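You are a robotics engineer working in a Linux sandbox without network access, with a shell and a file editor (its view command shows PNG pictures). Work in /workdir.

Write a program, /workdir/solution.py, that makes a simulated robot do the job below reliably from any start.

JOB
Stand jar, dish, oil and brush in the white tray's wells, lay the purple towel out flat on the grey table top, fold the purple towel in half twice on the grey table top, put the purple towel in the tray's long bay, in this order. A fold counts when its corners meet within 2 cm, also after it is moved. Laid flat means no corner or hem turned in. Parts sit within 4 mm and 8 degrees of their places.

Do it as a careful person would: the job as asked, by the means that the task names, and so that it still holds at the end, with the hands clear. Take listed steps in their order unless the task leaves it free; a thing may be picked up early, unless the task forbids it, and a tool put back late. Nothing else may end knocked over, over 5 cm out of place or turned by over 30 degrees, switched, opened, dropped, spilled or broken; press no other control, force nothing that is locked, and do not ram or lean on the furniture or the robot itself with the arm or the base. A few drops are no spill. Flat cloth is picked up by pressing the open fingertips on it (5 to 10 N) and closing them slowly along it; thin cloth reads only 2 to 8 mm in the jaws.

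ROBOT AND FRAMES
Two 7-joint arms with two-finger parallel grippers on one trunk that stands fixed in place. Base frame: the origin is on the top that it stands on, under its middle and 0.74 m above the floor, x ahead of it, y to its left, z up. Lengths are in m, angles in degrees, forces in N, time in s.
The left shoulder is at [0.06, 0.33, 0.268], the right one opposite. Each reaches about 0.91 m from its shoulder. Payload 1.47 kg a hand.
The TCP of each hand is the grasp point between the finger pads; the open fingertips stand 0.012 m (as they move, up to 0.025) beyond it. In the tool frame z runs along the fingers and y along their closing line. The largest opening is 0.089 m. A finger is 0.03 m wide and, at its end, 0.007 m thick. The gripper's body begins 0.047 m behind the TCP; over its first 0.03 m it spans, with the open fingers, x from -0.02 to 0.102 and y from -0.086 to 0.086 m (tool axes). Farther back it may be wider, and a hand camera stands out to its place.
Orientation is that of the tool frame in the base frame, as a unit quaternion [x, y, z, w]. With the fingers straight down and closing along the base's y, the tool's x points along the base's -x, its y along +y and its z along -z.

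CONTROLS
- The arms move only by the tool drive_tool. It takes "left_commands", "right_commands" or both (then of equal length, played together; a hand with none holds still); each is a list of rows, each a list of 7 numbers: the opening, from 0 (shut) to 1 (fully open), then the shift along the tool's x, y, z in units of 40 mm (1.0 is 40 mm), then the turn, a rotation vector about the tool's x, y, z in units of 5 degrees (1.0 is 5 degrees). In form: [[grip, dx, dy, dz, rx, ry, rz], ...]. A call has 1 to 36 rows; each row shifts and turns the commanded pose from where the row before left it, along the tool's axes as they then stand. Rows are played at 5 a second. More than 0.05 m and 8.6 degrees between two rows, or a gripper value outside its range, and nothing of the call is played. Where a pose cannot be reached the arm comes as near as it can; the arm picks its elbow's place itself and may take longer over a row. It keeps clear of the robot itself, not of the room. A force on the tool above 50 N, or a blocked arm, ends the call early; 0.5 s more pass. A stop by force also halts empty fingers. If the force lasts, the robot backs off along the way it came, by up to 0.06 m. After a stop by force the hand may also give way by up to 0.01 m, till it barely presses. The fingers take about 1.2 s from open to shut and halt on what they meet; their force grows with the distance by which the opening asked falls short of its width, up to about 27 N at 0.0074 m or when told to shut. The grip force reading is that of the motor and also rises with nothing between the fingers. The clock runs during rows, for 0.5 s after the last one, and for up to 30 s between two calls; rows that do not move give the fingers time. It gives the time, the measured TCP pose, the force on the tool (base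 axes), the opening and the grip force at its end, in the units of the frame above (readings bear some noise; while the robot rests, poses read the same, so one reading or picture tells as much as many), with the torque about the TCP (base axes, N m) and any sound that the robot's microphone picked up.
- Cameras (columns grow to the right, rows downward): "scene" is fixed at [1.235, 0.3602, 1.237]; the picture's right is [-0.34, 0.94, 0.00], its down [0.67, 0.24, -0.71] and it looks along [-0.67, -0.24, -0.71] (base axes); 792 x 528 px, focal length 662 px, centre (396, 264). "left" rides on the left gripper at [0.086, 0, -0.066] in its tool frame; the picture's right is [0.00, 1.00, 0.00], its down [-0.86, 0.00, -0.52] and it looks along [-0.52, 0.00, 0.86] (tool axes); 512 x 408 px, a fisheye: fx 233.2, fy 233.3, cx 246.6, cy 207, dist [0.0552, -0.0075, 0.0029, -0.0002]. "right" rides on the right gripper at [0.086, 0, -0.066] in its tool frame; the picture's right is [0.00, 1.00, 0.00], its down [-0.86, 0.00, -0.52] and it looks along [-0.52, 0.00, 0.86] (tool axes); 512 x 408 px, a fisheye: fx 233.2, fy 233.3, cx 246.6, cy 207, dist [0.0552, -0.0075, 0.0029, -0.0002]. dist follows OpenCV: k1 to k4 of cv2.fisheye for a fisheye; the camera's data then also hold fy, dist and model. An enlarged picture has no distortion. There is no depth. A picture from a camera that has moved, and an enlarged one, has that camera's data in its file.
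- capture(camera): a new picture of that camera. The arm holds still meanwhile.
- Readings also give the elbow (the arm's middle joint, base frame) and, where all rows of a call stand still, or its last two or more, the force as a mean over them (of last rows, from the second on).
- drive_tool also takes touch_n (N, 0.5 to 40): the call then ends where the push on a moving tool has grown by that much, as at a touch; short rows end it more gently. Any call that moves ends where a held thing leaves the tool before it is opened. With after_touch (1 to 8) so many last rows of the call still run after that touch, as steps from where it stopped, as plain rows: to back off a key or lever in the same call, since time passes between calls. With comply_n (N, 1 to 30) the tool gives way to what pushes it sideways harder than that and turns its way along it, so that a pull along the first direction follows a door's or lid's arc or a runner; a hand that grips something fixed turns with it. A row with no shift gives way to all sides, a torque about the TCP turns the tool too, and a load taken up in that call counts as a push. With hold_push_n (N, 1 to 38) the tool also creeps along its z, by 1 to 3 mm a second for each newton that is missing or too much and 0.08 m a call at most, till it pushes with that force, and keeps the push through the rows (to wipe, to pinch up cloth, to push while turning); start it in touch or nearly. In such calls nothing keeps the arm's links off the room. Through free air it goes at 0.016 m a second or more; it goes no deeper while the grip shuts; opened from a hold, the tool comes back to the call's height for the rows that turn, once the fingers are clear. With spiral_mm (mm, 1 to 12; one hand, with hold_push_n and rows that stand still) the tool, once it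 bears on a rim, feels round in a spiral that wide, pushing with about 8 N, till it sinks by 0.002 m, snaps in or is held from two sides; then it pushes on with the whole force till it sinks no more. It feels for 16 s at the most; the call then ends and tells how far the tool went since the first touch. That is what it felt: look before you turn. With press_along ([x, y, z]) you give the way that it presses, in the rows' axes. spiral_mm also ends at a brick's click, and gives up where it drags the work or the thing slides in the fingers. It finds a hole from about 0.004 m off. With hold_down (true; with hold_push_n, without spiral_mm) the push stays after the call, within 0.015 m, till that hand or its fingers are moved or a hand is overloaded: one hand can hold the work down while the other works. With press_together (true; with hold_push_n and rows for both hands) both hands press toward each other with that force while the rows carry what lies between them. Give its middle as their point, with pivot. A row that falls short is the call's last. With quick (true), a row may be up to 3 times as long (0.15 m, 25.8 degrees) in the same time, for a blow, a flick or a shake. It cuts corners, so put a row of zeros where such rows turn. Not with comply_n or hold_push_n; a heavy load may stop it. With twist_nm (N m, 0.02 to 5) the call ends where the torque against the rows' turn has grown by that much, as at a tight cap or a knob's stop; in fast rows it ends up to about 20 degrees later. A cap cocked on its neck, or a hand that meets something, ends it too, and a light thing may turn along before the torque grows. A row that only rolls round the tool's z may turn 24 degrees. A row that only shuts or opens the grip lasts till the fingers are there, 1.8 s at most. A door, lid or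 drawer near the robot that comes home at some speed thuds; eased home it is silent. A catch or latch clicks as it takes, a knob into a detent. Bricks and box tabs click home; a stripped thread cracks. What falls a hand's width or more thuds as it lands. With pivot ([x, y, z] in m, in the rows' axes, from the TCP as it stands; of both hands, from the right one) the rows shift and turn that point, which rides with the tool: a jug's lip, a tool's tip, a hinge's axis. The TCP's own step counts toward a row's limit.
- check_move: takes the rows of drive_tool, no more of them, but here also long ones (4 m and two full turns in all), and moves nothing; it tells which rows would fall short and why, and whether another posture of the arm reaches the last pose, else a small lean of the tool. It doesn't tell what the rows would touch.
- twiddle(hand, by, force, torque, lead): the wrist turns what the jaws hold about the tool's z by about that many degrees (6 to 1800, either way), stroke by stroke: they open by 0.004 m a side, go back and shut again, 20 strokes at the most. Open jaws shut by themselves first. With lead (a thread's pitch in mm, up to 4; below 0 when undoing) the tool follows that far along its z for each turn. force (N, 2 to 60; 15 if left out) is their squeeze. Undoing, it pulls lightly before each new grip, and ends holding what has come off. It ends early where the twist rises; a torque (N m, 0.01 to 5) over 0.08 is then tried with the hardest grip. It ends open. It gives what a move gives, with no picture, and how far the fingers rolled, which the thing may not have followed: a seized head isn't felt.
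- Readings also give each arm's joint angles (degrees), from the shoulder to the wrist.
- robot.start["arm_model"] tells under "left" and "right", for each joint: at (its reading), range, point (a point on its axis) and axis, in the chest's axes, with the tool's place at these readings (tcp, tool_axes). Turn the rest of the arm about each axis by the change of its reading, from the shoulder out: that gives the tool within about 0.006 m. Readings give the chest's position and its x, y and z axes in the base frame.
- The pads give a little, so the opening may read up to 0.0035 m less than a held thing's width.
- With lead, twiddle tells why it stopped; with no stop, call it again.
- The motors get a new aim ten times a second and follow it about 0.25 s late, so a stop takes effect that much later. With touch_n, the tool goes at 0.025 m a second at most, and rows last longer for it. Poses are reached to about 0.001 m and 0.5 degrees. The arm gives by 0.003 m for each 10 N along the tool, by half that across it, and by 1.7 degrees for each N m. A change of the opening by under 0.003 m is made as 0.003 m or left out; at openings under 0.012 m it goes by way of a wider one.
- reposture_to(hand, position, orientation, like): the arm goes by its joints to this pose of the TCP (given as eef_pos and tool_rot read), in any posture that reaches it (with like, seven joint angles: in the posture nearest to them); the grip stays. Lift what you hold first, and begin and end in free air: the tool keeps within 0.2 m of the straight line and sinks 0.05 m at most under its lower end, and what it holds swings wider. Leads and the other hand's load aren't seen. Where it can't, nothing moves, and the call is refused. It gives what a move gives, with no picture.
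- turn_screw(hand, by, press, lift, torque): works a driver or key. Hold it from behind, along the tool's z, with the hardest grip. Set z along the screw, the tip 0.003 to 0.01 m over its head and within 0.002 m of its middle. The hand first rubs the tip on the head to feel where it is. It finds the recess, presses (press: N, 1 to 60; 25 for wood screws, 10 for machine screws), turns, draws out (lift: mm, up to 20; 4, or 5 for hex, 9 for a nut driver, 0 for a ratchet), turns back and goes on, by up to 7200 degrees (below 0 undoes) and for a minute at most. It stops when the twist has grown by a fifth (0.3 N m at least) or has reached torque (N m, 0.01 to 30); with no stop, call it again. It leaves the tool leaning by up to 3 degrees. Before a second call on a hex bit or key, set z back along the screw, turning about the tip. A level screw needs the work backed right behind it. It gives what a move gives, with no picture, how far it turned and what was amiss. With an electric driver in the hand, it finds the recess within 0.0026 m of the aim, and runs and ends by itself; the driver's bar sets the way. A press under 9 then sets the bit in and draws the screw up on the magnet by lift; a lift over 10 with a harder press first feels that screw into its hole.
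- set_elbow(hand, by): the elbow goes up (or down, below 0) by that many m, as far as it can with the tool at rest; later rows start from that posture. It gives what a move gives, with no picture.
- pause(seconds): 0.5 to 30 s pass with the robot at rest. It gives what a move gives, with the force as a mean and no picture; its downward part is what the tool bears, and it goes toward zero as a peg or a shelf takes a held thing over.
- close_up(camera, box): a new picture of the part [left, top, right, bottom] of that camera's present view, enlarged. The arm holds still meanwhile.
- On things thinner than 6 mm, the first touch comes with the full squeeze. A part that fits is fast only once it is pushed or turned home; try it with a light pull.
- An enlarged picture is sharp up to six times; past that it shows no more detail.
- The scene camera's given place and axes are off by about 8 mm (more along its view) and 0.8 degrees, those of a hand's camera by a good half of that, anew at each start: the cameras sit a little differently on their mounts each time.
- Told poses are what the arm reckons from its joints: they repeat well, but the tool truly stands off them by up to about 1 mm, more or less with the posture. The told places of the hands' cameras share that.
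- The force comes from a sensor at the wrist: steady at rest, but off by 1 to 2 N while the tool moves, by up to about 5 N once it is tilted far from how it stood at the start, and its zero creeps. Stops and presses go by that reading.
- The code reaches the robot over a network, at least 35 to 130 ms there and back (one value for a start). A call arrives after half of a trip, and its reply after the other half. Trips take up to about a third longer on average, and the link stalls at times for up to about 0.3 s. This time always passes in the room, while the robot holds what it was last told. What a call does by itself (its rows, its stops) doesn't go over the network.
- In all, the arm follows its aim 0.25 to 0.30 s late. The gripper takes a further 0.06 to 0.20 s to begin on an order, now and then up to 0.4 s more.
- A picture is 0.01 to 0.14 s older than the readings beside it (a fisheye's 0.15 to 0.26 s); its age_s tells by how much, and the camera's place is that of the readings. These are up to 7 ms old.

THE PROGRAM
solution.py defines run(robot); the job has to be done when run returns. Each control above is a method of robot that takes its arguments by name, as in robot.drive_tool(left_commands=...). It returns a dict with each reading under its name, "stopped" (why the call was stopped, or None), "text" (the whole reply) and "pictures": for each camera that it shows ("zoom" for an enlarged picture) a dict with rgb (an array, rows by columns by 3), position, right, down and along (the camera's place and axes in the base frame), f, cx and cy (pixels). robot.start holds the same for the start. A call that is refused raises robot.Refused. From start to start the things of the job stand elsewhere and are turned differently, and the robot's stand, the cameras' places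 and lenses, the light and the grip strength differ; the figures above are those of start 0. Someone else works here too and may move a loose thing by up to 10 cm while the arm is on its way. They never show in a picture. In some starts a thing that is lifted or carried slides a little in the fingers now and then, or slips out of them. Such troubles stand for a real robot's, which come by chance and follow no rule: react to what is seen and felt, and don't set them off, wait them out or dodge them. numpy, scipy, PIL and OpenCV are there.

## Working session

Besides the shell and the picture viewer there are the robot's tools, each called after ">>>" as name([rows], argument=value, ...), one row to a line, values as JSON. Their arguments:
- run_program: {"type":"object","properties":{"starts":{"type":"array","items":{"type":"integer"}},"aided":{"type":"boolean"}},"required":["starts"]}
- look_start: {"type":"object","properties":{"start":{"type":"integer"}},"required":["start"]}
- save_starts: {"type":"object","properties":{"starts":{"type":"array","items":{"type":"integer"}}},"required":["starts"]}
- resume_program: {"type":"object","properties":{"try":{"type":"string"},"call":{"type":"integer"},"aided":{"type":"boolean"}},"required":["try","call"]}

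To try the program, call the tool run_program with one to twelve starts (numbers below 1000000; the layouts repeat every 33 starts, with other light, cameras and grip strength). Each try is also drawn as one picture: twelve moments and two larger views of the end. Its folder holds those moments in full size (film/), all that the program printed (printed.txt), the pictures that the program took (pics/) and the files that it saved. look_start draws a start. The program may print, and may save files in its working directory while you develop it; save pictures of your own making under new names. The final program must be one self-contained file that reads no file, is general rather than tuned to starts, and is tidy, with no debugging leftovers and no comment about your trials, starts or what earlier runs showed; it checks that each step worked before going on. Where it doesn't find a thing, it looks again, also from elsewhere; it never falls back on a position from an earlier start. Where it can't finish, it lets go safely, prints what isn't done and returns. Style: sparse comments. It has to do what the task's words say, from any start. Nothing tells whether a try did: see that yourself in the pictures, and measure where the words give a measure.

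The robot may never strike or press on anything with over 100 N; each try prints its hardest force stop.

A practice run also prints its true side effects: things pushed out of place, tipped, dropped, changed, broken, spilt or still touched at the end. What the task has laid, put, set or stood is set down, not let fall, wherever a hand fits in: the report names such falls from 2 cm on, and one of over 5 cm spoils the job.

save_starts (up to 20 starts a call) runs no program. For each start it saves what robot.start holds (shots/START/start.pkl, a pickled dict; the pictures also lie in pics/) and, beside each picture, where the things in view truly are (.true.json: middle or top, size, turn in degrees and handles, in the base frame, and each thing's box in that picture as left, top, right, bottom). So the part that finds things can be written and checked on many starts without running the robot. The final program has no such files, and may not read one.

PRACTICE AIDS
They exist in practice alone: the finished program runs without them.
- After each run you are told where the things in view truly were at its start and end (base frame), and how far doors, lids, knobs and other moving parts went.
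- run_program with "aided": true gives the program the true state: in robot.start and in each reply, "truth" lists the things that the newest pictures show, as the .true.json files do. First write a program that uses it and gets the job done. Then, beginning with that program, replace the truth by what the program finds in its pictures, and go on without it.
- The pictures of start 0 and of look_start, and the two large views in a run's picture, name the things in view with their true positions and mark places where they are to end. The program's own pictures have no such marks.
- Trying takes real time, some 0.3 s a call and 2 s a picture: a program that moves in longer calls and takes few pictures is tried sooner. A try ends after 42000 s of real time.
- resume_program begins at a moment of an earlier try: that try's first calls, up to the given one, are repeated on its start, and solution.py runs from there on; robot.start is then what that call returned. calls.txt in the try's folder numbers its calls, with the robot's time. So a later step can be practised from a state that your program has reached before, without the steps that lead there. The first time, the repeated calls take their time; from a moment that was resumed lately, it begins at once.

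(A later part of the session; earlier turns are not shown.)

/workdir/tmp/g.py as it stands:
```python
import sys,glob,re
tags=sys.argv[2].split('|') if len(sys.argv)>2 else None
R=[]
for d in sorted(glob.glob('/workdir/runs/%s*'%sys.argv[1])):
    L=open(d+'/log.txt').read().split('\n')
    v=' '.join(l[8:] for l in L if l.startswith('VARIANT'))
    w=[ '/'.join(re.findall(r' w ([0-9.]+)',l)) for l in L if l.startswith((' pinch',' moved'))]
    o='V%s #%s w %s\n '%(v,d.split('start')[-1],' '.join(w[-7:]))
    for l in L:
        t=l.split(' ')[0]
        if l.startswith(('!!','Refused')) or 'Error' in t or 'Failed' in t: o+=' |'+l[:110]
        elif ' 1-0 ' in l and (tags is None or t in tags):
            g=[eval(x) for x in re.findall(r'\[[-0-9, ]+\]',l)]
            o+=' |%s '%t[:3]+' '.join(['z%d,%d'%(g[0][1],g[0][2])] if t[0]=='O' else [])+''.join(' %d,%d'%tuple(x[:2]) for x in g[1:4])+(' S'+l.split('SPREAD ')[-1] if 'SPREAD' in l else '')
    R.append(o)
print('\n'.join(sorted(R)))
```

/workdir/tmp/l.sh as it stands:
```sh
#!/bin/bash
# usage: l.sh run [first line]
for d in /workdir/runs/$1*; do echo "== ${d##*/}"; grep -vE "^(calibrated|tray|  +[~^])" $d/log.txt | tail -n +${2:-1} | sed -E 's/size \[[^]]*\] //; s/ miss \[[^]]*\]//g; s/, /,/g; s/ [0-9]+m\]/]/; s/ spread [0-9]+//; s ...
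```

```bash
cd /workdir && python3 tmp/g.py 059
```

```text
V0.0015 #1 w 2.7/4.5 4.5/5.1 3.9/5.1 12.3 12.3 14.4 13.5
  |ONC z4,13 -35,-17 -7,-10 306,213 |S0  -33,1 -9,-10 17,-17 S33 |STO  -22,-17 -10,-7 0,-3 S30 |HOM  -23,-18 -10,-8 0,-1 S30 |!! failed [292 481s 16m] tidy_up not in its well: jar, dish, oil, brush @ ['tidy_up']
V0.0015 #2 w 2.9/6.0 6.8/6.0 4.4/4.7 11.7 9.6 13.3 12.5
  |ONC z9,14 -1,-13 5,-10 307,207 |S0  4,-4 4,-9 -1,-3 S10 |STO  4,-8 4,-7 -1,-2 S10 |HOM  5,-8 3,-8 -2,-3 S11 |!! failed [290 483s 17m] tidy_up not in its well: jar, dish, oil, brush @ ['tidy_up']
V0.0015 #22 w 2.9/6.1 4.0/4.7 3.6/4.7 11.9 10.4 14.0 12.2
  |ONC z7,14 -9,-16 6,-10 308,216 |S0  -6,-3 5,-10 9,-4 S11 |STO  -3,-8 5,-10 7,-2 S11 |!! failed [271 452s 16m] tidy_up the tray's rim is out of reach @ ['tidy_up', 'move_tray', 'tagged', 'move_tra
V0.0015 #25 w 2.9/4.8 3.2/4.8 2.9/4.8 9.9 9.3 14.1 12.8
  |ONC z7,14 -10,-19 5,-12 309,209 |S0  -10,-3 4,-11 9,-4 S12 |STO  -4,-8 4,-12 3,-3 S13 |HOM  -5,-9 4,-13 2,-3 S13 |!! failed [309 515s 18m] tidy_up not in its well: jar, dish, oil, brush @ ['tidy_up']
V0.003 #0 w 2.7/4.8 6.5/6.0 4.4/5.6 12.1 10.4 13.3 12.8
  |ONC z9,14 -1,-13 4,-9 307,210 |S0  2,-4 4,-9 -1,-4 S10 |STO  2,-4 5,-8 0,-6 S10 |HOM  3,-5 5,-8 0,-5 S10 |!! failed [301 502s 16m] tidy_up not in its well: jar, dish, oil, brush @ ['tidy_up']
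V0.003 #13 w 2.9/4.4 4.7/5.7 4.4/5.7 11.2 9.6 13.3 12.5
  |ONC z9,14 -5,-12 3,-8 305,207 |S0  1,-5 3,-8 0,0 S9 |STO  2,-8 3,-6 -1,6 S13 |HOM  2,-7 3,-7 -1,6 S13 |!! failed [290 473s 16m] tidy_up not in its well: jar, dish, oil, brush @ ['tidy_up']
V0.003 #14 w 3.6/6.1 6.5/6.1 6.1/5.5 12.0 8.0 14.1 12.0
  |ONC z16,15 -9,-10 4,-8 301,183 |S0  -8,-8 2,-8 7,-1 S11 |STO  -4,-17 3,-5 4,10 S17 |HOM  -3,-17 3,-6 2,10 S17 |!! failed [291 501s 17m] tidy_up not in its well: jar, dish, oil, brush @ ['tidy_up']
V0.003 #15 w 5.3/6.3 5.3/5.6 4.3/5.6 11.9 9.9 13.2 13.5
  |ONC z10,13 -1,-9 4,-9 289,227 |!! [312 524s 17m] drive_tool stopped in row 23 (right hand): the force on the tool passed its limit at 52 N (t |S0  3,-7 3,-8 5,-6 S15 |STO  10,-21 2,-5 -5,23 S29 |!! failed [401 650s 21m] tidy_up the tray's rim is out of reach @ ['tidy_up', 'move_tray', 'tagged', 'move_tra
V0.003 #19 w 4.5/4.5 5.8/6.1 5.8/5.8 10.9 10.2 13.4 12.2
  |ONC z18,14 -4,-9 0,-7 311,233 |S0  -5,-6 -1,-7 1,1 S8 |STO  0,-14 0,-4 -3,9 S14 |HOM  0,-13 0,-4 -3,8 S13 |!! failed [313 523s 17m] tidy_up not in its well: jar, dish, oil, brush @ ['tidy_up']
V0.003 #26 w 2.9/4.4 4.8/5.5 4.0/5.3 11.2 10.3 13.2 12.3
  |ONC z8,14 -5,-14 4,-8 303,191 |S0  -2,-4 2,-8 4,-5 S9 |STO  -2,-4 4,-7 5,-5 S9 |HOM  -2,-4 4,-7 3,-5 S9 |!! failed [291 489s 16m] tidy_up not in its well: jar, dish, oil, brush @ ['tidy_up']
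V0.003 #29 w 3.1/6.1 3.1/6.1 3.1/5.4 11.9 10.5 13.6 12.9
  |ONC z9,14 -5,-13 2,-7 300,195 |S0  -3,-3 2,-7 4,-2 S7 |STO  -3,-7 2,-3 4,5 S8 |HOM  -2,-5 2,-3 3,5 S7 |!! failed [301 490s 18m] tidy_up not in its well: jar, dish, oil, brush @ ['tidy_up']
V0.003 #8 w 4.0/6.5 5.1/6.1 4.4/6.1 12.3 10.8 14.4 12.7
  |ONC z8,14 -5,-12 2,-8 300,192 |S0  -3,-2 1,-8 3,-3 S8 |STO  -3,-4 1,-7 4,-1 S7 |HOM  -3,-4 2,-7 4,-1 S7 |!! failed [302 487s 16m] tidy_up not in its well: jar, dish, oil, brush @ ['tidy_up']
```

```bash
cd /workdir && tmp/l.sh 059_start1/ 2 | head -24 | cut -c1-200; tmp/l.sh 059_start15 2 | grep -v sharp | cut -c1-200
```

```text
== calls.txt
== film
== film.png
== log.txt
== pics
== printed.txt
== solution.py
== views.pkl
== 059_start15
outline [53 93s]  cover 0.26 sides [129,193,177,125] dent 35 [1 e2]1.1 [2 e2]1.6 x3.7 x4.1 x4.5 | TRUE [[384,-260,27],[589,-307,4],[456,-450,3],[461,-261,7]] top 53
outline [59 98s]  cover 0.26 sides [127,194,188,127] dent 32 [1 e1]0.7 [2 e0]1.2 x4.0 x4.2 x4.4 | TRUE [[384,-260,27],[589,-307,4],[456,-450,3],[461,-261,7]] top 53
 slide [-23,288] 32
outline [72 120s]  cover 0.28 sides [149,227,72,210] dent 67 [1 e2]1.2 [2 e2]1.6 x2.6 x3.3 x3.7 | TRUE [[342,-25,36],[570,1,4],[499,-161,3],[407,4,3]] top 52
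outline [78 125s]  cover 0.28 sides [148,230,70,216] dent 68 [1 e2]0.8 [2 e1]1.4 x4.0 x4.0 x4.4 | TRUE [[342,-25,36],[570,1,4],[499,-161,3],[407,4,3]] top 52
 pinch [84 146s] True left [549,-14] hd -142 w 5.6/6 dz -2
 moved cloth [86 150s] True left w 4.3/3
outline [92 157s]  cover 0.39 sides [98,382,37,385] dent 85 [2 e2]1.4 x3.3 [0 e11]4.6 x7.1 x7.9 | TRUE [[331,21,12],[501,186,98],[516,-129,3],[410,10,3]] top 98
 pinch [97 169s] True right [509,-105] hd 100 w 4.3/28 dz -0
 moved cloth [99 172s] True left w 4.3/3 right w 4.3/28
 taut True 0.369 [ 0.  -0.6 -0.3] [-0.2  0.5 -0.4]
 moved cloth [102 180s] True left w 4.3/3 right w 4.3/29
 laid 0.363
outline [114 197s]  cover 0.98 sides [269,410,271,410] dent 12 [2 e2]1.3 [3 e4]1.6 [0 e5]1.7 [1 e4]2.0 | TRUE [[289,205,3],[566,224,8],[606,-190,3],[332,-212,3]] top 8
FLAT [114 197s]
 slide [-28,13] -6
outline [144 241s]  cover 0.95 sides [265,393,267,405] dent 11 [2 e4]1.8 [3 e7]2.0 [1 e4]2.4 [0 e8]2.4 | TRUE [[273,216,3],[550,221,9],[585,-179,3],[312,-202,3]] top 9
 pinch [152 258s] True left [547,194] hd -89 w 4.0/28 dz -1 right [581,-152] hd 90 w 5.3/19 dz 0
 moved cloth [154 262s] True left w 3.6/28 right w 5.0/18
 taut True 0.374 [ 0.5 -2.8 -0.3] [-0.5  2.6 -0.2]
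 moved cloth [157 268s] True left w 3.6/28 right w 5.0/19
 laid 0.368
outline [169 285s]  cover 0.99 sides [269,413,272,410] dent 12 [2 e3]1.4 [0 e4]1.8 [3 e4]1.9 [1 e3]2.0 | TRUE [[322,229,3],[600,225,8],[604,-192,3],[328,-191,3]] top 8
FLAT [169 285s]
 slide [-43,7] -1
outline [199 327s]  cover 0.95 sides [265,392,268,404] dent 12 [2 e5]1.6 [0 e9]2.1 [3 e8]2.2 [1 e5]2.2 | TRUE [[288,237,3],[565,222,8],[566,-179,3],[291,-183,3]] top 8
 pinch [207 344s] True left [560,195] hd -90 w 5.9/18 dz -2 right [565,-150] hd 89 w 5.0/19 dz 1
 moved cloth [209 348s] True left w 3.3/28 right w 5.0/19
 taut True 0.361 [ 0.2 -2.6 -0.3] [-0.6  2.4 -0.4]
 moved cloth [212 355s] True left w 3.3/28 right w 5.0/19
 laid 0.355
outline [224 372s]  cover 0.98 sides [269,409,270,408] dent 13 [1 e4]1.5 [2 e1]1.7 [3 e3]1.8 [0 e6]2.2 | TRUE [[302,201,3],[580,219,7],[622,-192,3],[349,-215,3]] top 7
FLAT [224 372s]
 slide [-31,19] -7
outline [237 389s]  cover 0.94 sides [265,394,268,403] dent 14 [2 e3]1.7 [1 e5]1.8 [0 e9]2.1 [3 e8]2.4 | TRUE [[280,217,3],[557,227,8],[605,-173,4],[332,-198,3]] top 8
 pinch [245 410s] True left [285,185] hd -87 w 5.3/18 dz 1 right [335,-169] hd 99 w 6.3/8 dz 2
 moved cloth [247 415s] True left w 5.3/18 right w 6.3/7
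 taut True 0.364 [ 0.2 -2.5 -0.2] [-0.3  2.5  0.1]
 moved cloth [250 421s] True left w 5.3/18 right w 6.3/7
 laid 0.358
outline [262 440s]  cover 0.99 sides [268,414,269,412] dent 15 [3 e6]1.1 [2 e2]1.2 [1 e3]1.8 [0 e3]2.1 | TRUE [[282,228,6],[559,221,8],[555,-198,4],[279,-186,3]] top 8
FLAT [262 440s]
 pinch [285 476s] True left [558,197] hd -90 w 5.3/12 dz -1 right [558,-175] hd 90 w 5.6/12 dz 0
 moved cloth [287 481s] True left w 4.3/8 right w 5.6/12
outline [299 499s]  cover 0.50 sides [132,417,128,421] dent 6 x1.5 x1.7 [2 e3]2.1 [1 e4]2.5 | TRUE [[287,229,5],[286,220,10],[286,-196,13],[282,-187,3]] top 20
ONCE [299 499s] z [5,10,13,3] 1-0 [-1,-9,5] 2-3 [4,-9,10] c0 [289,227,5] c3 [281,-189,3]
 pinch [310 518s] True right [318,229] hd 180 w 11.9/7 dz 1
!! [312 524s] drive_tool stopped in row 23 (right hand): the force on the tool passed its limit at 52 N (the readings are from after th []
 moved cloth [312 524s] False right w 9.9/2
outline [322 540s]  cover 0.25 sides [134,199,128,198] dent 8 x1.9 x2.1 [1 e3]2.1 x2.8 | TRUE [[286,-189,26],[289,-196,15],[284,-191,9],[281,-183,3]] top 36
outline [328 545s]  cover 0.25 sides [135,200,129,201] dent 7 x1.8 x2.0 [2 e1]2.2 x2.5 | TRUE [[286,-189,26],[289,-196,15],[284,-191,9],[281,-183,3]] top 36
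outline [334 551s]  cover 0.25 sides [133,199,127,200] dent 8 [1 e1]1.8 x2.1 x2.2 x2.4 | TRUE [[286,-189,26],[289,-196,15],[284,-191,9],[281,-183,3]] top 36
outline [340 556s]  cover 0.25 sides [137,198,129,202] dent 8 x1.7 x1.9 [2 e1]2.3 x2.5 | TRUE [[286,-189,26],[289,-196,15],[284,-191,9],[281,-183,3]] top 36
outline [364 599s]  cover 0.25 sides [134,199,127,200] dent 7 x1.9 [2 e1]2.1 x2.2 x2.2 | TRUE [[286,-189,26],[289,-196,15],[284,-191,9],[281,-183,3]] top 36
outline [370 606s]  cover 0.25 sides [137,200,128,201] dent 8 x2.0 x2.2 [2 e1]2.3 x2.5 | TRUE [[286,-189,26],[289,-196,15],[284,-191,9],[281,-183,3]] top 36
S0 [370 606s] z [26,15,9,3] 1-0 [3,-7,-11] 2-3 [3,-8,6] 0-3 [5,-6,23] SPREAD 15
 pinch [376 621s] True left [351,14] hd 0 w 13.2/8 dz 5
 moved cloth [378 628s] True left w 13.5/9
outline [392 642s]  cover 0.26 sides [130,209,125,210] dent 16 x1.6 x1.9 [1 e3]2.1 x2.3 [0 e9]5.3 | TRUE [[284,148,32],[294,127,20],[291,120,13],[289,125,7]] top 42
outline [398 648s]  cover 0.27 sides [130,208,129,212] dent 17 x1.7 [1 e3]2.2 x2.2 x2.5 [0 e8]3.9 | TRUE [[284,148,32],[294,127,20],[291,120,13],[289,125,7]] top 42
STOWED [398 648s] z [32,20,13,7] 1-0 [10,-21,-12] 2-3 [2,-5,6] 0-3 [-5,23,25] SPREAD 29
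!! failed [401 650s] tidy_up the tray's rim is out of reach @ ['tidy_up','move_tray','tagged','move_tray']grep: /workdir/runs/059_start1/calls.txt/log.txt: Not a directory
grep: /workdir/runs/059_start1/film/log.txt: No such file or directory
grep: /workdir/runs/059_start1/film.png/log.txt: Not a directory
grep: /workdir/runs/059_start1/log.txt/log.txt: Not a directory
grep: /workdir/runs/059_start1/pics/log.txt: No such file or directory
grep: /workdir/runs/059_start1/printed.txt/log.txt: Not a directory
grep: /workdir/runs/059_start1/solution.py/log.txt: Not a directory
grep: /workdir/runs/059_start1/views.pkl/log.txt: Not a directory
```

```bash
cd /workdir && wc -l dev/*.py && cat dev/b.sh dev/v.py dev/e32.py dev/job4.py dev/job5.py
```

```text
     1 dev/base.py
    94 dev/cam.py
    48 dev/colours.py
   344 dev/dbg.py
     3 dev/dbg0.py
    17 dev/e1.py
    25 dev/e10.py
    14 dev/e11.py
    26 dev/e12.py
    25 dev/e13.py
     5 dev/e14.py
    19 dev/e15.py
    22 dev/e16.py
     5 dev/e17.py
    14 dev/e18.py
    31 dev/e19.py
    29 dev/e2.py
    23 dev/e20.py
    32 dev/e21.py
    24 dev/e22.py
    25 dev/e23.py
    20 dev/e24.py
    20 dev/e25.py
    28 dev/e26.py
    23 dev/e27.py
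    34 dev/e28.py
    42 dev/e29.py
    20 dev/e3.py
    48 dev/e30.py
    77 dev/e31.py
    26 dev/e32.py
    25 dev/e4.py
     9 dev/e5.py
    14 dev/e6.py
    23 dev/e7.py
    20 dev/e8.py
    24 dev/e9.py
    11 dev/ecur.py
   168 dev/grips.py
   128 dev/job1.py
   200 dev/job2.py
   309 dev/job3.py
   258 dev/job3_old52.py
    91 dev/job4.py
    13 dev/job5.py
    58 dev/lib0.py
   248 dev/motion.py
    84 dev/rec.py
    10 dev/states.py
   151 dev/things.py
   162 dev/towel.py
   122 dev/tray.py
     3 dev/v.py
  3295 total
#!/bin/bash
cd /workdir/dev; ./mk.sh dev/motion.py dev/cam.py dev/tray.py dev/colours.py dev/things.py dev/grips.py dev/towel.py dev/job1.py dev/job2.py dev/job3.py dev/job4.py "$@"
ITEMS=False; LIMIT=1000
def vary(A,k):
    s=(0.003,0.0015)[k%2]; log('VARIANT',s); Pinch.KINDS['one ply']=(0.04,0.056,s,0.004,20)
class Dev(Rec):
    def attempt(self,step,tries):
        def logged():
            try: return step()
            except (Failed,self.robot.Refused) as e: log('!! failed',self.now(),step.__name__,e,'@',[f.name for f in traceback.extract_tb(e.__traceback__)][1:]); raise
        return super().attempt(step if step==self.withdraw else logged,tries)
    def fold_once(self,s): log('FLAT',self.now()); self.ang=bearing(s.frame()[1]); super().fold_once(s)
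    def fold_again(self,s): self.gaps('ONCE'); super().fold_again(s)
    def stow(self,s): self.gaps('S0'); super().stow(s)
    def slide(self,s,d,a): log(' slide',mm(d),'%.0f'%a); super().slide(s,d,a)
    def unravel(self,*a): log(' unravel'); super().unravel(*a)
    def check_towel(self):
        try: super().check_towel()
        finally: self.gaps('STOWED' if abs(self.tray[2])<12 else 'HOME')
def run(robot):
    A=Dev(robot); A.limit=LIMIT
    try:
        for step in (A.get_bearings,A.stand_things,A.fold_towel,A.stow_towel,A.tidy_up,A.withdraw):
            if step==A.stand_things:
                vary(A,int(A.tray[0]*1e6))
                if not ITEMS: continue
            t=A.attempt(step,3 if ITEMS or step!=A.tidy_up else 1)
            if t: print('NOT DONE',t[:40]); break
    except Exception:
        log(traceback.format_exc()); print('EXC',traceback.format_exc()[-100:])
    finally: A.save()


class Job(TowelWork):
    def __init__(self, robot):
        super().__init__(robot)
        self.folds = None  # the folds found good since the towel lay flat
        self.turns = 0

    def get_bearings(self):
        self.find_tray()
        for hand in HANDS:
            if not self.fix[hand].any():
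                self.calibrate(hand)

    def stand_things(self):
        self.move_tray(TRAY_TO_FILL)
        self.fill_wells()

    def fold_towel(self):
        self.move_tray(TRAY_ASIDE)
        self.room.survey(self.tray)
        for _ in range(12):
            shape = self.see_towel({None: 0.004, 0: 0.008}.get(self.folds, 0.014))
            if shape.is_flat(0.016):
                self.folds = 0
                self.fold_once(shape)
            elif self.folds is not None and shape.is_folded(1):
                self.folds = 1
                self.fold_again(shape)
            elif self.folds and shape.is_folded(2):
                self.folds = 2
                return
            else:
                self.folds = None
                self.flatten(shape, self.turns)
                self.turns += 1
            self.hands_off()
        raise Failed("the towel would not lie flat" if self.folds is None else "the towel's corners would not meet")

    def in_bay(self, shape):
        spots = off_tray(self.tray, shape.line)
        return np.all(spots > BAY[0] - 0.004) and np.all(spots < BAY[1] + 0.004)

    def stow_towel(self):
        shape = self.see_towel(0.014)
        middle, _, long_way, _ = shape.frame()
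        if off_tray(self.tray, shape.line)[:, 1].max() < -TRAY_HALF[1] or abs(self.tray[2]) > 30:
            self.move_tray(at(middle + long_way * 0.365, bearing(long_way) - 90))
            shape = self.see_towel(0.014)
        if not self.in_bay(shape):
            self.stow(shape)
            self.hands_off()
            self.find_tray()
        self.check_towel()

    def check_towel(self):
        shape = self.see_towel(0.018)
        if not self.in_bay(shape):
            raise Failed("the towel does not lie within the bay")
        if not shape.is_folded(2):
            raise Failed("the folds have come apart")

    def tidy_up(self):
        if self.tray_home is not None:
            self.move_tray(self.tray_home, (-np.copysign(1, off_tray(self.tray, self.towel)[0]),))
        self.towel = on_tray(self.tray, (0, -0.036))
        self.check_towel()
        self.check_wells()
        if self.empty_wells:
            raise Failed("not in its well: " + ", ".join(self.empty_wells))

    def withdraw(self):
        """Sets down whatever is held and takes the hands out of the way."""
        for hand in HANDS:
            if self.towel is None and self.is_shut(hand) and self.holds([hand]):
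                self.go(hand, at(self.pos(hand), 0.026), touch_n=3)
                self.let_go(hand, self.width(hand) + 0.02)
        self.hands_off()
        for hand in sorted(HANDS, key=lambda h: -self.pos(h)[2]):
            self.park(hand)

    def attempt(self, step, tries):
        """Runs a step until it works; gives what stood in its way otherwise."""
        for _ in range(tries):
            try:
                return step()
            except (Failed, self.robot.Refused) as error:
                trouble = str(error)
                if step != self.withdraw:
                    self.attempt(self.withdraw, 2)
        return trouble


def run(robot):
    job = Job(robot)
    steps = [("finding the tray", job.get_bearings), ("standing the things in the wells", job.stand_things),
             ("laying the towel flat and folding it", job.fold_towel), ("putting the towel in the bay", job.stow_towel),
             ("sliding the tray back and checking it", job.tidy_up), ("taking the hands away", job.withdraw)]
    for k, (_, step) in enumerate(steps):
        trouble = job.attempt(step, 3)
        if trouble:
            print(f"Not done: {', '.join(name for name, _ in steps[k:])} ({trouble}).")
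            return
    print("Done.")
```

```bash
cd /workdir && cat dev/job3.py
```

```text
class TowelWork(WellWork):
    def __init__(self, robot):
        super().__init__(robot)
        self.towel = None

    def outline(self, hand, xy, z, close=False):
        """The towel seen from two sides, so that what stands up from the table shows."""
        height, target = (0.25, at(xy, 0.02)) if close else (0.3, None)
        shifts = sorted((vec(0, -0.07), vec(0, 0.07)), key=lambda s: np.linalg.norm(xy + s - self.pos(hand)[:2]))
        return Shape([classify(self.look(hand, xy + s, height, 0, target, 110), self.tray) for s in shifts], z)

    def see_towel(self, z=0.004):
        """The whole outline, looked for where the towel was last and then around."""
        places = [vec(0.47, -0.36), LAYOUT, vec(0.4, 0.32), vec(0.22, -0.05)]
        places = places if self.towel is None else [self.towel] + places
        for _ in range(7):
            xy = places.pop(0)
            hand = nearer_hand(xy - (0, 0.06))
            shape = self.outline(hand, xy, z)
            off = np.linalg.norm(shape.middle - xy)
            if shape.whole and off < 0.12:
                self.towel = shape.middle
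                close = self.outline(hand, shape.middle, z, True) if shape.radius < 0.15 else shape
                return close if close.whole else shape
            if shape.cover > 0.03 and off > 0.02:
                places.insert(0, shape.middle)
            if not places:
                break
        raise Failed("the towel is nowhere to be seen")

    def sharpen(self, hand, corner, shape):
        """Where the outermost edges at a corner cross, measured from straight above."""
        heading = 90 if hand == "right" else -90
        view = classify(self.look(hand, corner - way(heading) * CAMERA[0], 0.16, heading, at(corner, 0), 70), self.tray)
        points = Grid(corner - 0.03, corner + 0.03, 0.0005).points(shape.z)
        cloth = points[ndimage.binary_opening(view.sample(points, view.purple) > 0.5, iterations=2)]
        outward = np.array([w * np.sign(w @ (corner - shape.middle)) for w in shape.frame()[1:3]])
        beyond = (cloth[:, :2] - corner) @ outward.T
        beyond = beyond[(beyond > -0.018).all(1)].max(0, initial=-1)
        if np.abs(beyond).max() > 0.016:
            raise Failed("the towel's corner is not where it was")
        return corner + beyond @ outward

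    def pinch(self, pinches, push=8):
        """Pinches with one hand or both; tells whether all of them hold cloth."""
        paths = {}
        for hand in sorted(pinches, key=lambda h: abs(self.pos(h)[1])):
            pinch = pinches[hand]
            p, R = pinch.pose(pinch.opening, 0.006)
            self.travel(hand, p - pinch.run_in + UP * 0.095, R, pinch.opening, clear=0.16)
            paths[hand] = [(p - pinch.run_in + UP * 0.02, R), (p - pinch.run_in, R), (p - pinch.run_in, R), (p, R)]
        self.follow(paths, 0.1)
        level = {}
        for hand, pinch in pinches.items():
            p, R = pinch.pose(pinch.opening)
            self.go(hand, p, R, touch_n=4)
            level[hand] = 0.001 + max(self.pos(hand)[2] - p[2], 0)
        self.follow({h: [(*p.pose(w, level[h]), w) for w in p.closing()] for h, p in pinches.items()}, hold_push_n=push)
        return self.holds(pinches)

    def holds(self, hands):
        return all(self.width(hand) > 0.001 for hand in hands)

    def move_cloth(self, paths, speed):
        """Follows the paths; tells whether the hands got to their ends with the cloth."""
        legs = [{h: path[part] for h, path in paths.items()} for part in (slice(1), slice(1, None))]
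        return all(not self.follow(leg, speed) and self.holds(leg) for leg in legs)

    def release(self, hands, opening):
        """Opens the fingers, draws them back along themselves and rises."""
        self.fingers({h: max(opening, self.opening[h]) for h in hands}, steps=2, rest=2)
        paths = {}
        for h in hands:
            back, R = self.pos(h) - self.rot(h)[:, 2] * 0.04, self.rot(h)
            paths[h] = [(back, R), (at(back, max(back[2], 0.15)), tool(split(R)[0]))]
        self.follow(paths, 0.12)

    def stroke_off(self, ways, z, opening):
        """Opens the leading fingers; the trailing ones then smooth the pinched edge out as the hands leave."""
        stroke = [(opening / 2 - 0.004, z + 0.002)] * 2 + [(0.03, z), (opening + 0.03, z), (opening + 0.035, z + 0.02)]
        paths = {}
        for h, out in ways.items():
            tips, R = (self.pos(h) + self.rot(h)[:, 2] * 0.025)[:2], tool(split(self.rot(h))[0])
            paths[h] = [(*tips_at(tips + f * out, height, R), opening) for f, height in stroke]
        self.follow(paths, 0.04)
        self.follow({h: [(at(self.pos(h), 0.15), self.rot(h))] for h in ways}, 0.15)

    def hands_off(self):
        """Lets go of the cloth, after lowering what hangs from a hand."""
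        for hand in HANDS:
            if self.is_shut(hand) and self.holds([hand]) and self.pos(hand)[2] > 0.09:
                low = at((self.pos(hand)[:2] + LAYOUT) / 2, 0.07)
                self.go(hand, low, tool(split(self.rot(hand))[0]), speed=0.15)
        low = [h for h in HANDS if self.is_shut(h) or self.pos(h)[2] < 0.09]
        if low:
            self.release(low, 0.04)

    def lay(self, pinches):
        """Lifts the towel by both hands, draws it taut and lays it down; gives the span between the hands."""
        out = {"left": 1, "right": -1}
        edge = self.pos("left")[:2] - self.pos("right")[:2]
        side = 1 if sum(p.inward for p in pinches.values()) @ perp(edge) > 0 else -1
        span, hang = np.clip(np.linalg.norm(edge), 0.28, 0.35), SHORT - 0.03
        R = {h: tool(np.copysign(90, self.rot(h)[:2, 0] @ edge)) for h in HANDS}

        def bar(steps):
            """Places of both hands; x counts from where the held edge is to end."""
            return {h: [tips_at(LAYOUT + vec(side * (SHORT / 2 - 0.017 + x), out[h] * span / 2), z, R[h])
                        for x, z in steps] for h in HANDS}

        raised = [(-0.19, hang + 0.05)]
        if not self.move_cloth({h: [(self.pos(h) + UP * 0.06, self.rot(h))] + p for h, p in bar(raised).items()}, 0.15):
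            return 0
        span = np.hypot(SHORT, LONG) - 0.055
        self.follow(bar(raised), touch_n=3.5)
        span = np.linalg.norm(self.pos("left") - self.pos("right")) - 0.006
        if span > LONG - 0.01:
            side, hang = -1, 0.21
        self.towel = LAYOUT
        steps = [(-hang - 0.06, hang + 0.05), (-hang - 0.02, hang + 0.005), (-0.045, 0.025), (-0.025, 0.011), (0, 0.009)]
        if not (self.holds(HANDS) and self.move_cloth(bar(steps), 0.15)):
            return 0
        if span < LONG - 0.01:
            self.stroke_off({h: vec(side, 0.2 * out[h]) for h in HANDS}, 0.007, 0.036)
        return span

    def spread(self, pinches):
        """Lays the towel out by two corners. If they prove opposite, the right hand changes to a third one."""
        if self.lay(pinches) < LONG - 0.01:
            return
        self.release(["right"], 0.04)
        held = self.pos("left")[:2]
        for tip in self.outline("right", LAYOUT - (0, 0.16), 0.006).corners():
            if tip.p[0] > held[0] + 0.1 and abs(np.linalg.norm(tip.p - held) - LONG + 0.03) < 0.05:
                pinches = {"right": Pinch.at_corner("right", tip, held)}
                if pinches["right"].possible("right") and self.pinch(pinches):
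                    self.lay(pinches)
                return

    def slide(self, shape, shift, swing):
        """Slides and turns the towel as it lies, under the right hand's fingertips."""
        lead = max(((shape.line - shape.middle) @ unit(shift)).max() - 0.07, 0)
        cloth = shape.grid.points(0)[ndimage.distance_transform_edt(shape.mask) > 0.02][:, :2]
        spot = cloth[np.argmin(np.linalg.norm(cloth - shape.middle - lead * unit(shift), axis=1))]
        heading = wrap(2 * bearing(shift) - swing - 90) / 2 + 45
        self.use("right")
        self.travel("right", at(spot, 0.09), tool(heading), 0.08)
        self.go("right", at(spot, 0.014), touch_n=4)
        self.go("right", self.pos("right") + at(shift, 0), tool(heading + swing), speed=0.08)
        self.go("right", at(self.pos("right"), 0.16))
        self.towel = shape.middle + shift

    def draw_out(self, corner, other):
        """The left hand draws a corner away from another, which the right hand then takes; gives its pinch."""
        pinch = Pinch.at_corner("left", corner, other.p)
        self.use("left")
        if not self.pinch({"left": pinch}):
            return None
        goal = vec(0.5, other.p[1] + 0.33)
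        swing = wrap(bearing(other.p - goal) - bearing(corner.edge_to(other.p)[0]))
        path = [tips_at(pinch.held + f * (goal - pinch.held), z, tool(pinch.heading + min(1.5 * f, 1) * swing))
                for f, z in ((0.03, 0.04), (0.4, 0.12), (1, 0.08))]
        self.towel = (goal + other.p) / 2
        if not self.move_cloth({"left": path}, 0.1):
            return None
        for tip in self.outline("right", other.p - (0, 0.07), 0.004).corners():
            pinch = Pinch.at_corner("right", tip, goal)
            if np.linalg.norm(tip.p - other.p) < 0.12 and tip.flaw < CLEAN + 1 and pinch.possible("right"):
                return pinch
        return None

    def first_hold(self, shape, turn_no):
        """A pinch for the right hand: at a corner that lies on the table, else anywhere on the outline."""
        options = []
        for corner in shape.corners()[:4]:
            pinches = [Pinch.at_corner("right", corner, corner.p + edge) for edge in corner.edges]
            pinches.sort(key=lambda p: self.room.read(self.room.floor, p.edge - p.inward * 0.02))
            options += [p for p in pinches if p.possible("right") and corner.flaw < CLEAN + 1][:1]
        if options and turn_no % 4 < 3:
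            return options[turn_no % len(options)]
        n = len(shape.line)
        for i in np.argsort(np.linalg.norm(shape.line - vec(0.45, -0.3), axis=1))[::10]:
            along = unit(shape.line[(i + 8) % n] - shape.line[i - 8])
            inward = perp(along) * (1 if shape.read(shape.mask, shape.line[i] + 0.012 * perp(along)) else -1)
            pinch = Pinch("heap", shape.line[i], inward, bearing(along * np.sign(along @ way(radial("right", shape.line[i])))))
            if pinch.possible("right"):
                return pinch
        raise Failed("the towel is out of reach")

    def unravel(self, shape, turn_no):
        """Hung by one corner and trailed over the table, the towel offers the opposite one to the other hand."""
        self.use("right")
        first = self.first_hold(shape, turn_no)
        if not self.pinch({"right": first}):
            return
        here, x = self.pos("right"), LAYOUT[0] + 0.02
        hang = [(here + UP * 0.05, self.rot("right")), (handy("right", here, 0.25), tool(20)),
                (vec(x, 0.06, 0.53), tool(60, 30, 40)), (vec(x, 0.0, 0.46), tool(60, 20, 40)),
                (vec(x, -0.19, 0.25), tool(70)), (vec(x, -0.42, 0.045), tool(70, 20, 90))]
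        self.towel = vec(x, -0.2)
        if not self.move_cloth({"right": hang}, 0.18):
            return
        shape = self.outline("left", vec(x, 0.04), 0.004)
        tips = [c for c in shape.corners() if c.p[1] > shape.line[:, 1].max() - 0.04]
        tip = tips[0] if tips else Corner(shape.line[np.argmax(shape.line[:, 1])], (way(-45), way(-135)), 9)
        pinches = {"left": Pinch.at_corner("left", tip, self.pos("right"))}
        if pinches["left"].possible("left") and self.pinch(pinches):
            self.spread(pinches)

    def flatten(self, shape, turn_no):
        """One step towards a flat towel."""
        pairs = shape.pairs()
        shift = (HEAP_PLACE if shape.cover < 0.6 else LAYOUT) - shape.middle
        for a, b in pairs if np.linalg.norm(shift) < 0.1 or shape.cover > 0.6 else []:
            pinches = {"left": Pinch.at_corner("left", a, b.p), "right": Pinch.at_corner("right", b, a.p)}
            apart = a.p[1] - b.p[1] > 0.27
            if (apart or b.p[1] < -0.04) and all(p.possible(h) for h, p in pinches.items()):
                pinches = pinches if apart else {"right": self.draw_out(a, b)}
                if pinches["right"] and self.pinch(pinches):
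                    self.spread(pinches)
                return
        swing = np.clip(wrap(-100 - bearing(pairs[0][1].p - pairs[0][0].p)), -45, 45) if pairs else 0
        if pairs and (np.linalg.norm(shift) > 0.03 or abs(swing) > 25):
            self.slide(shape, shift, swing)
        else:
            self.unravel(shape, turn_no)

    def fold_once(self, shape):
        """Both hands bring the far long edge over onto the near one."""
        skew = wrap(90 - bearing(shape.frame()[2]))
        if np.linalg.norm(LAYOUT - shape.middle) > 0.035 or abs(skew) > 9:
            return self.slide(shape, LAYOUT - shape.middle, skew)
        near_right, far_right, far_left, near_left = (
            self.sharpen(hand, corner, shape) for hand, corner in zip(("right", "right", "left", "left"), shape.quad()))
        along = unit(far_right - far_left)
        inward = -perp(along)
        ends = {"left": (far_left, near_left - inward * 0.04, along), "right": (far_right, near_right - inward * 0.045, -along)}
        pinches = {h: Pinch("one ply", far + CORNER_IN * e, inward, bearing(e)) for h, (far, _, e) in ends.items()}
        if not all(p.possible(h) for h, p in pinches.items()):
            return self.slide(shape, LAYOUT - shape.middle + inward * 0.012, skew)
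        if not self.pinch(pinches):
            return
        # share of the way, height, lean, and how much the hands draw apart
        sweep = [(0.1, 0.03, -10, 0.001), (0.25, 0.066, 0, 0.002), (0.5, 0.082, 0, 0.002),
                 (0.78, 0.066, 0, 0.002), (0.98, 0.035, 0, 0.002), (1, 0.017, 0, 0.001)]
        paths = {}
        for h, (_, near, e) in ends.items():
            a, b = pinches[h].held, near + CORNER_IN * e + along * PLY_SHIFT
            paths[h] = [tips_at(a + (b - a) * f - e * apart, z, tool(bearing(e), lean, bearing(-inward)))
                        for f, z, lean, apart in sweep]
        if self.move_cloth(paths, 0.1):
            self.stroke_off({h: inward for h in HANDS}, 0.015, 0.05)
            self.towel = shape.middle + inward * SHORT / 4
        else:
            self.fold_back(pinches, 0.008)

    def fold_back(self, pinches, z):
        """Takes what is left in the fingers back to where it came from."""
        self.follow({h: [tips_at(p.spot, z, tool(p.heading))] for h, p in pinches.items()}, 0.1)
        self.stroke_off({h: -p.inward for h, p in pinches.items()}, z, 0.036)

    def fold_again(self, shape):
        """The right hand brings the left end over onto the right one; the left pins it there while it lets go."""
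        _, across, long_way, _ = shape.frame()
        right, left = (self.sharpen("right", corner, shape) for corner in shape.quad()[[0, 3]])
        pinch = Pinch("two plies", left + across * 0.035, -long_way, bearing(-across))
        if not pinch.possible("right"):
            return self.slide(shape, -long_way * 0.03, 0)
        if not self.pinch({"right": pinch}):
            return
        a, b = pinch.held, right + across * 0.032 + long_way * 0.049
        sweep = [(0.07, 0.042, -20), (0.24, 0.107, 0), (0.5, 0.135, 20), (0.75, 0.107, 40), (0.93, 0.055, 50),
                 (1, 0.034, 50), (1, 0.022, 50)]
        path = [tips_at(a + (b - a) * f, z, tool(pinch.heading, lean, bearing(long_way))) for f, z, lean in sweep]
        self.towel = shape.middle - long_way * LONG / 4
        if not self.move_cloth({"right": path}, 0.1):
            return
        spot = right + across * 0.06 + long_way * 0.118
        self.travel("left", at(spot, 0.07), tool(bearing(long_way)), 0.06)
        self.go("left", at(spot, 0.02), touch_n=5)
        R = self.rot("right")
        upper = R[:, 1] * np.sign(R[2, 1])
        self.go("right", self.pos("right") + upper * (0.034 - self.width("right")) / 2, R, 0.034, speed=0.03)
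        self.release(["right"], 0.034)
        self.go("left", at(spot, 0.15), speed=0.1)

    def stow(self, shape):
        """The left hand draws the packet by its last crease over the tray's end into the bay."""
        middle, _, long_way, size = shape.frame()
        pinch = Pinch("crease", middle + long_way * size[1] / 2, -long_way, bearing(-perp(long_way)))
        self.use("left")
        if not self.pinch({"left": pinch}, push=6):
            return
        ahead = perp(way(self.tray[2]))

        def pose(xy, z, towards, lean=15):
            return tips_at(xy, z, tool(bearing(-perp(towards)), lean, bearing(towards)))

        level = self.pos("left")[2] - pinch.pose(0)[0][2]
        path = [pose(pinch.held, level + 0.025, long_way, -20), pose(pinch.held + long_way * 0.01, level + 0.03, long_way)]
        path += [pose(on_tray(self.tray, (0, y)), z, ahead) for y, z in ((-0.215, 0.06), (-0.03, 0.06), (0.025, 0.04), (0.043, 0.02))
                 if y > min(off_tray(self.tray, pinch.held)[1] + 0.01, 0.04)]
        self.towel = on_tray(self.tray, (0, -0.036))
        if self.move_cloth({"left": path}, 0.08):
            self.go("left", self.pos("left") + at(ahead, 0) * 0.012, opening=0.04, speed=0.03)
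            self.fingers({"left": 0.04}, rest=1)
            self.go("left", self.pos("left") + UP * 0.12, speed=0.1)
```

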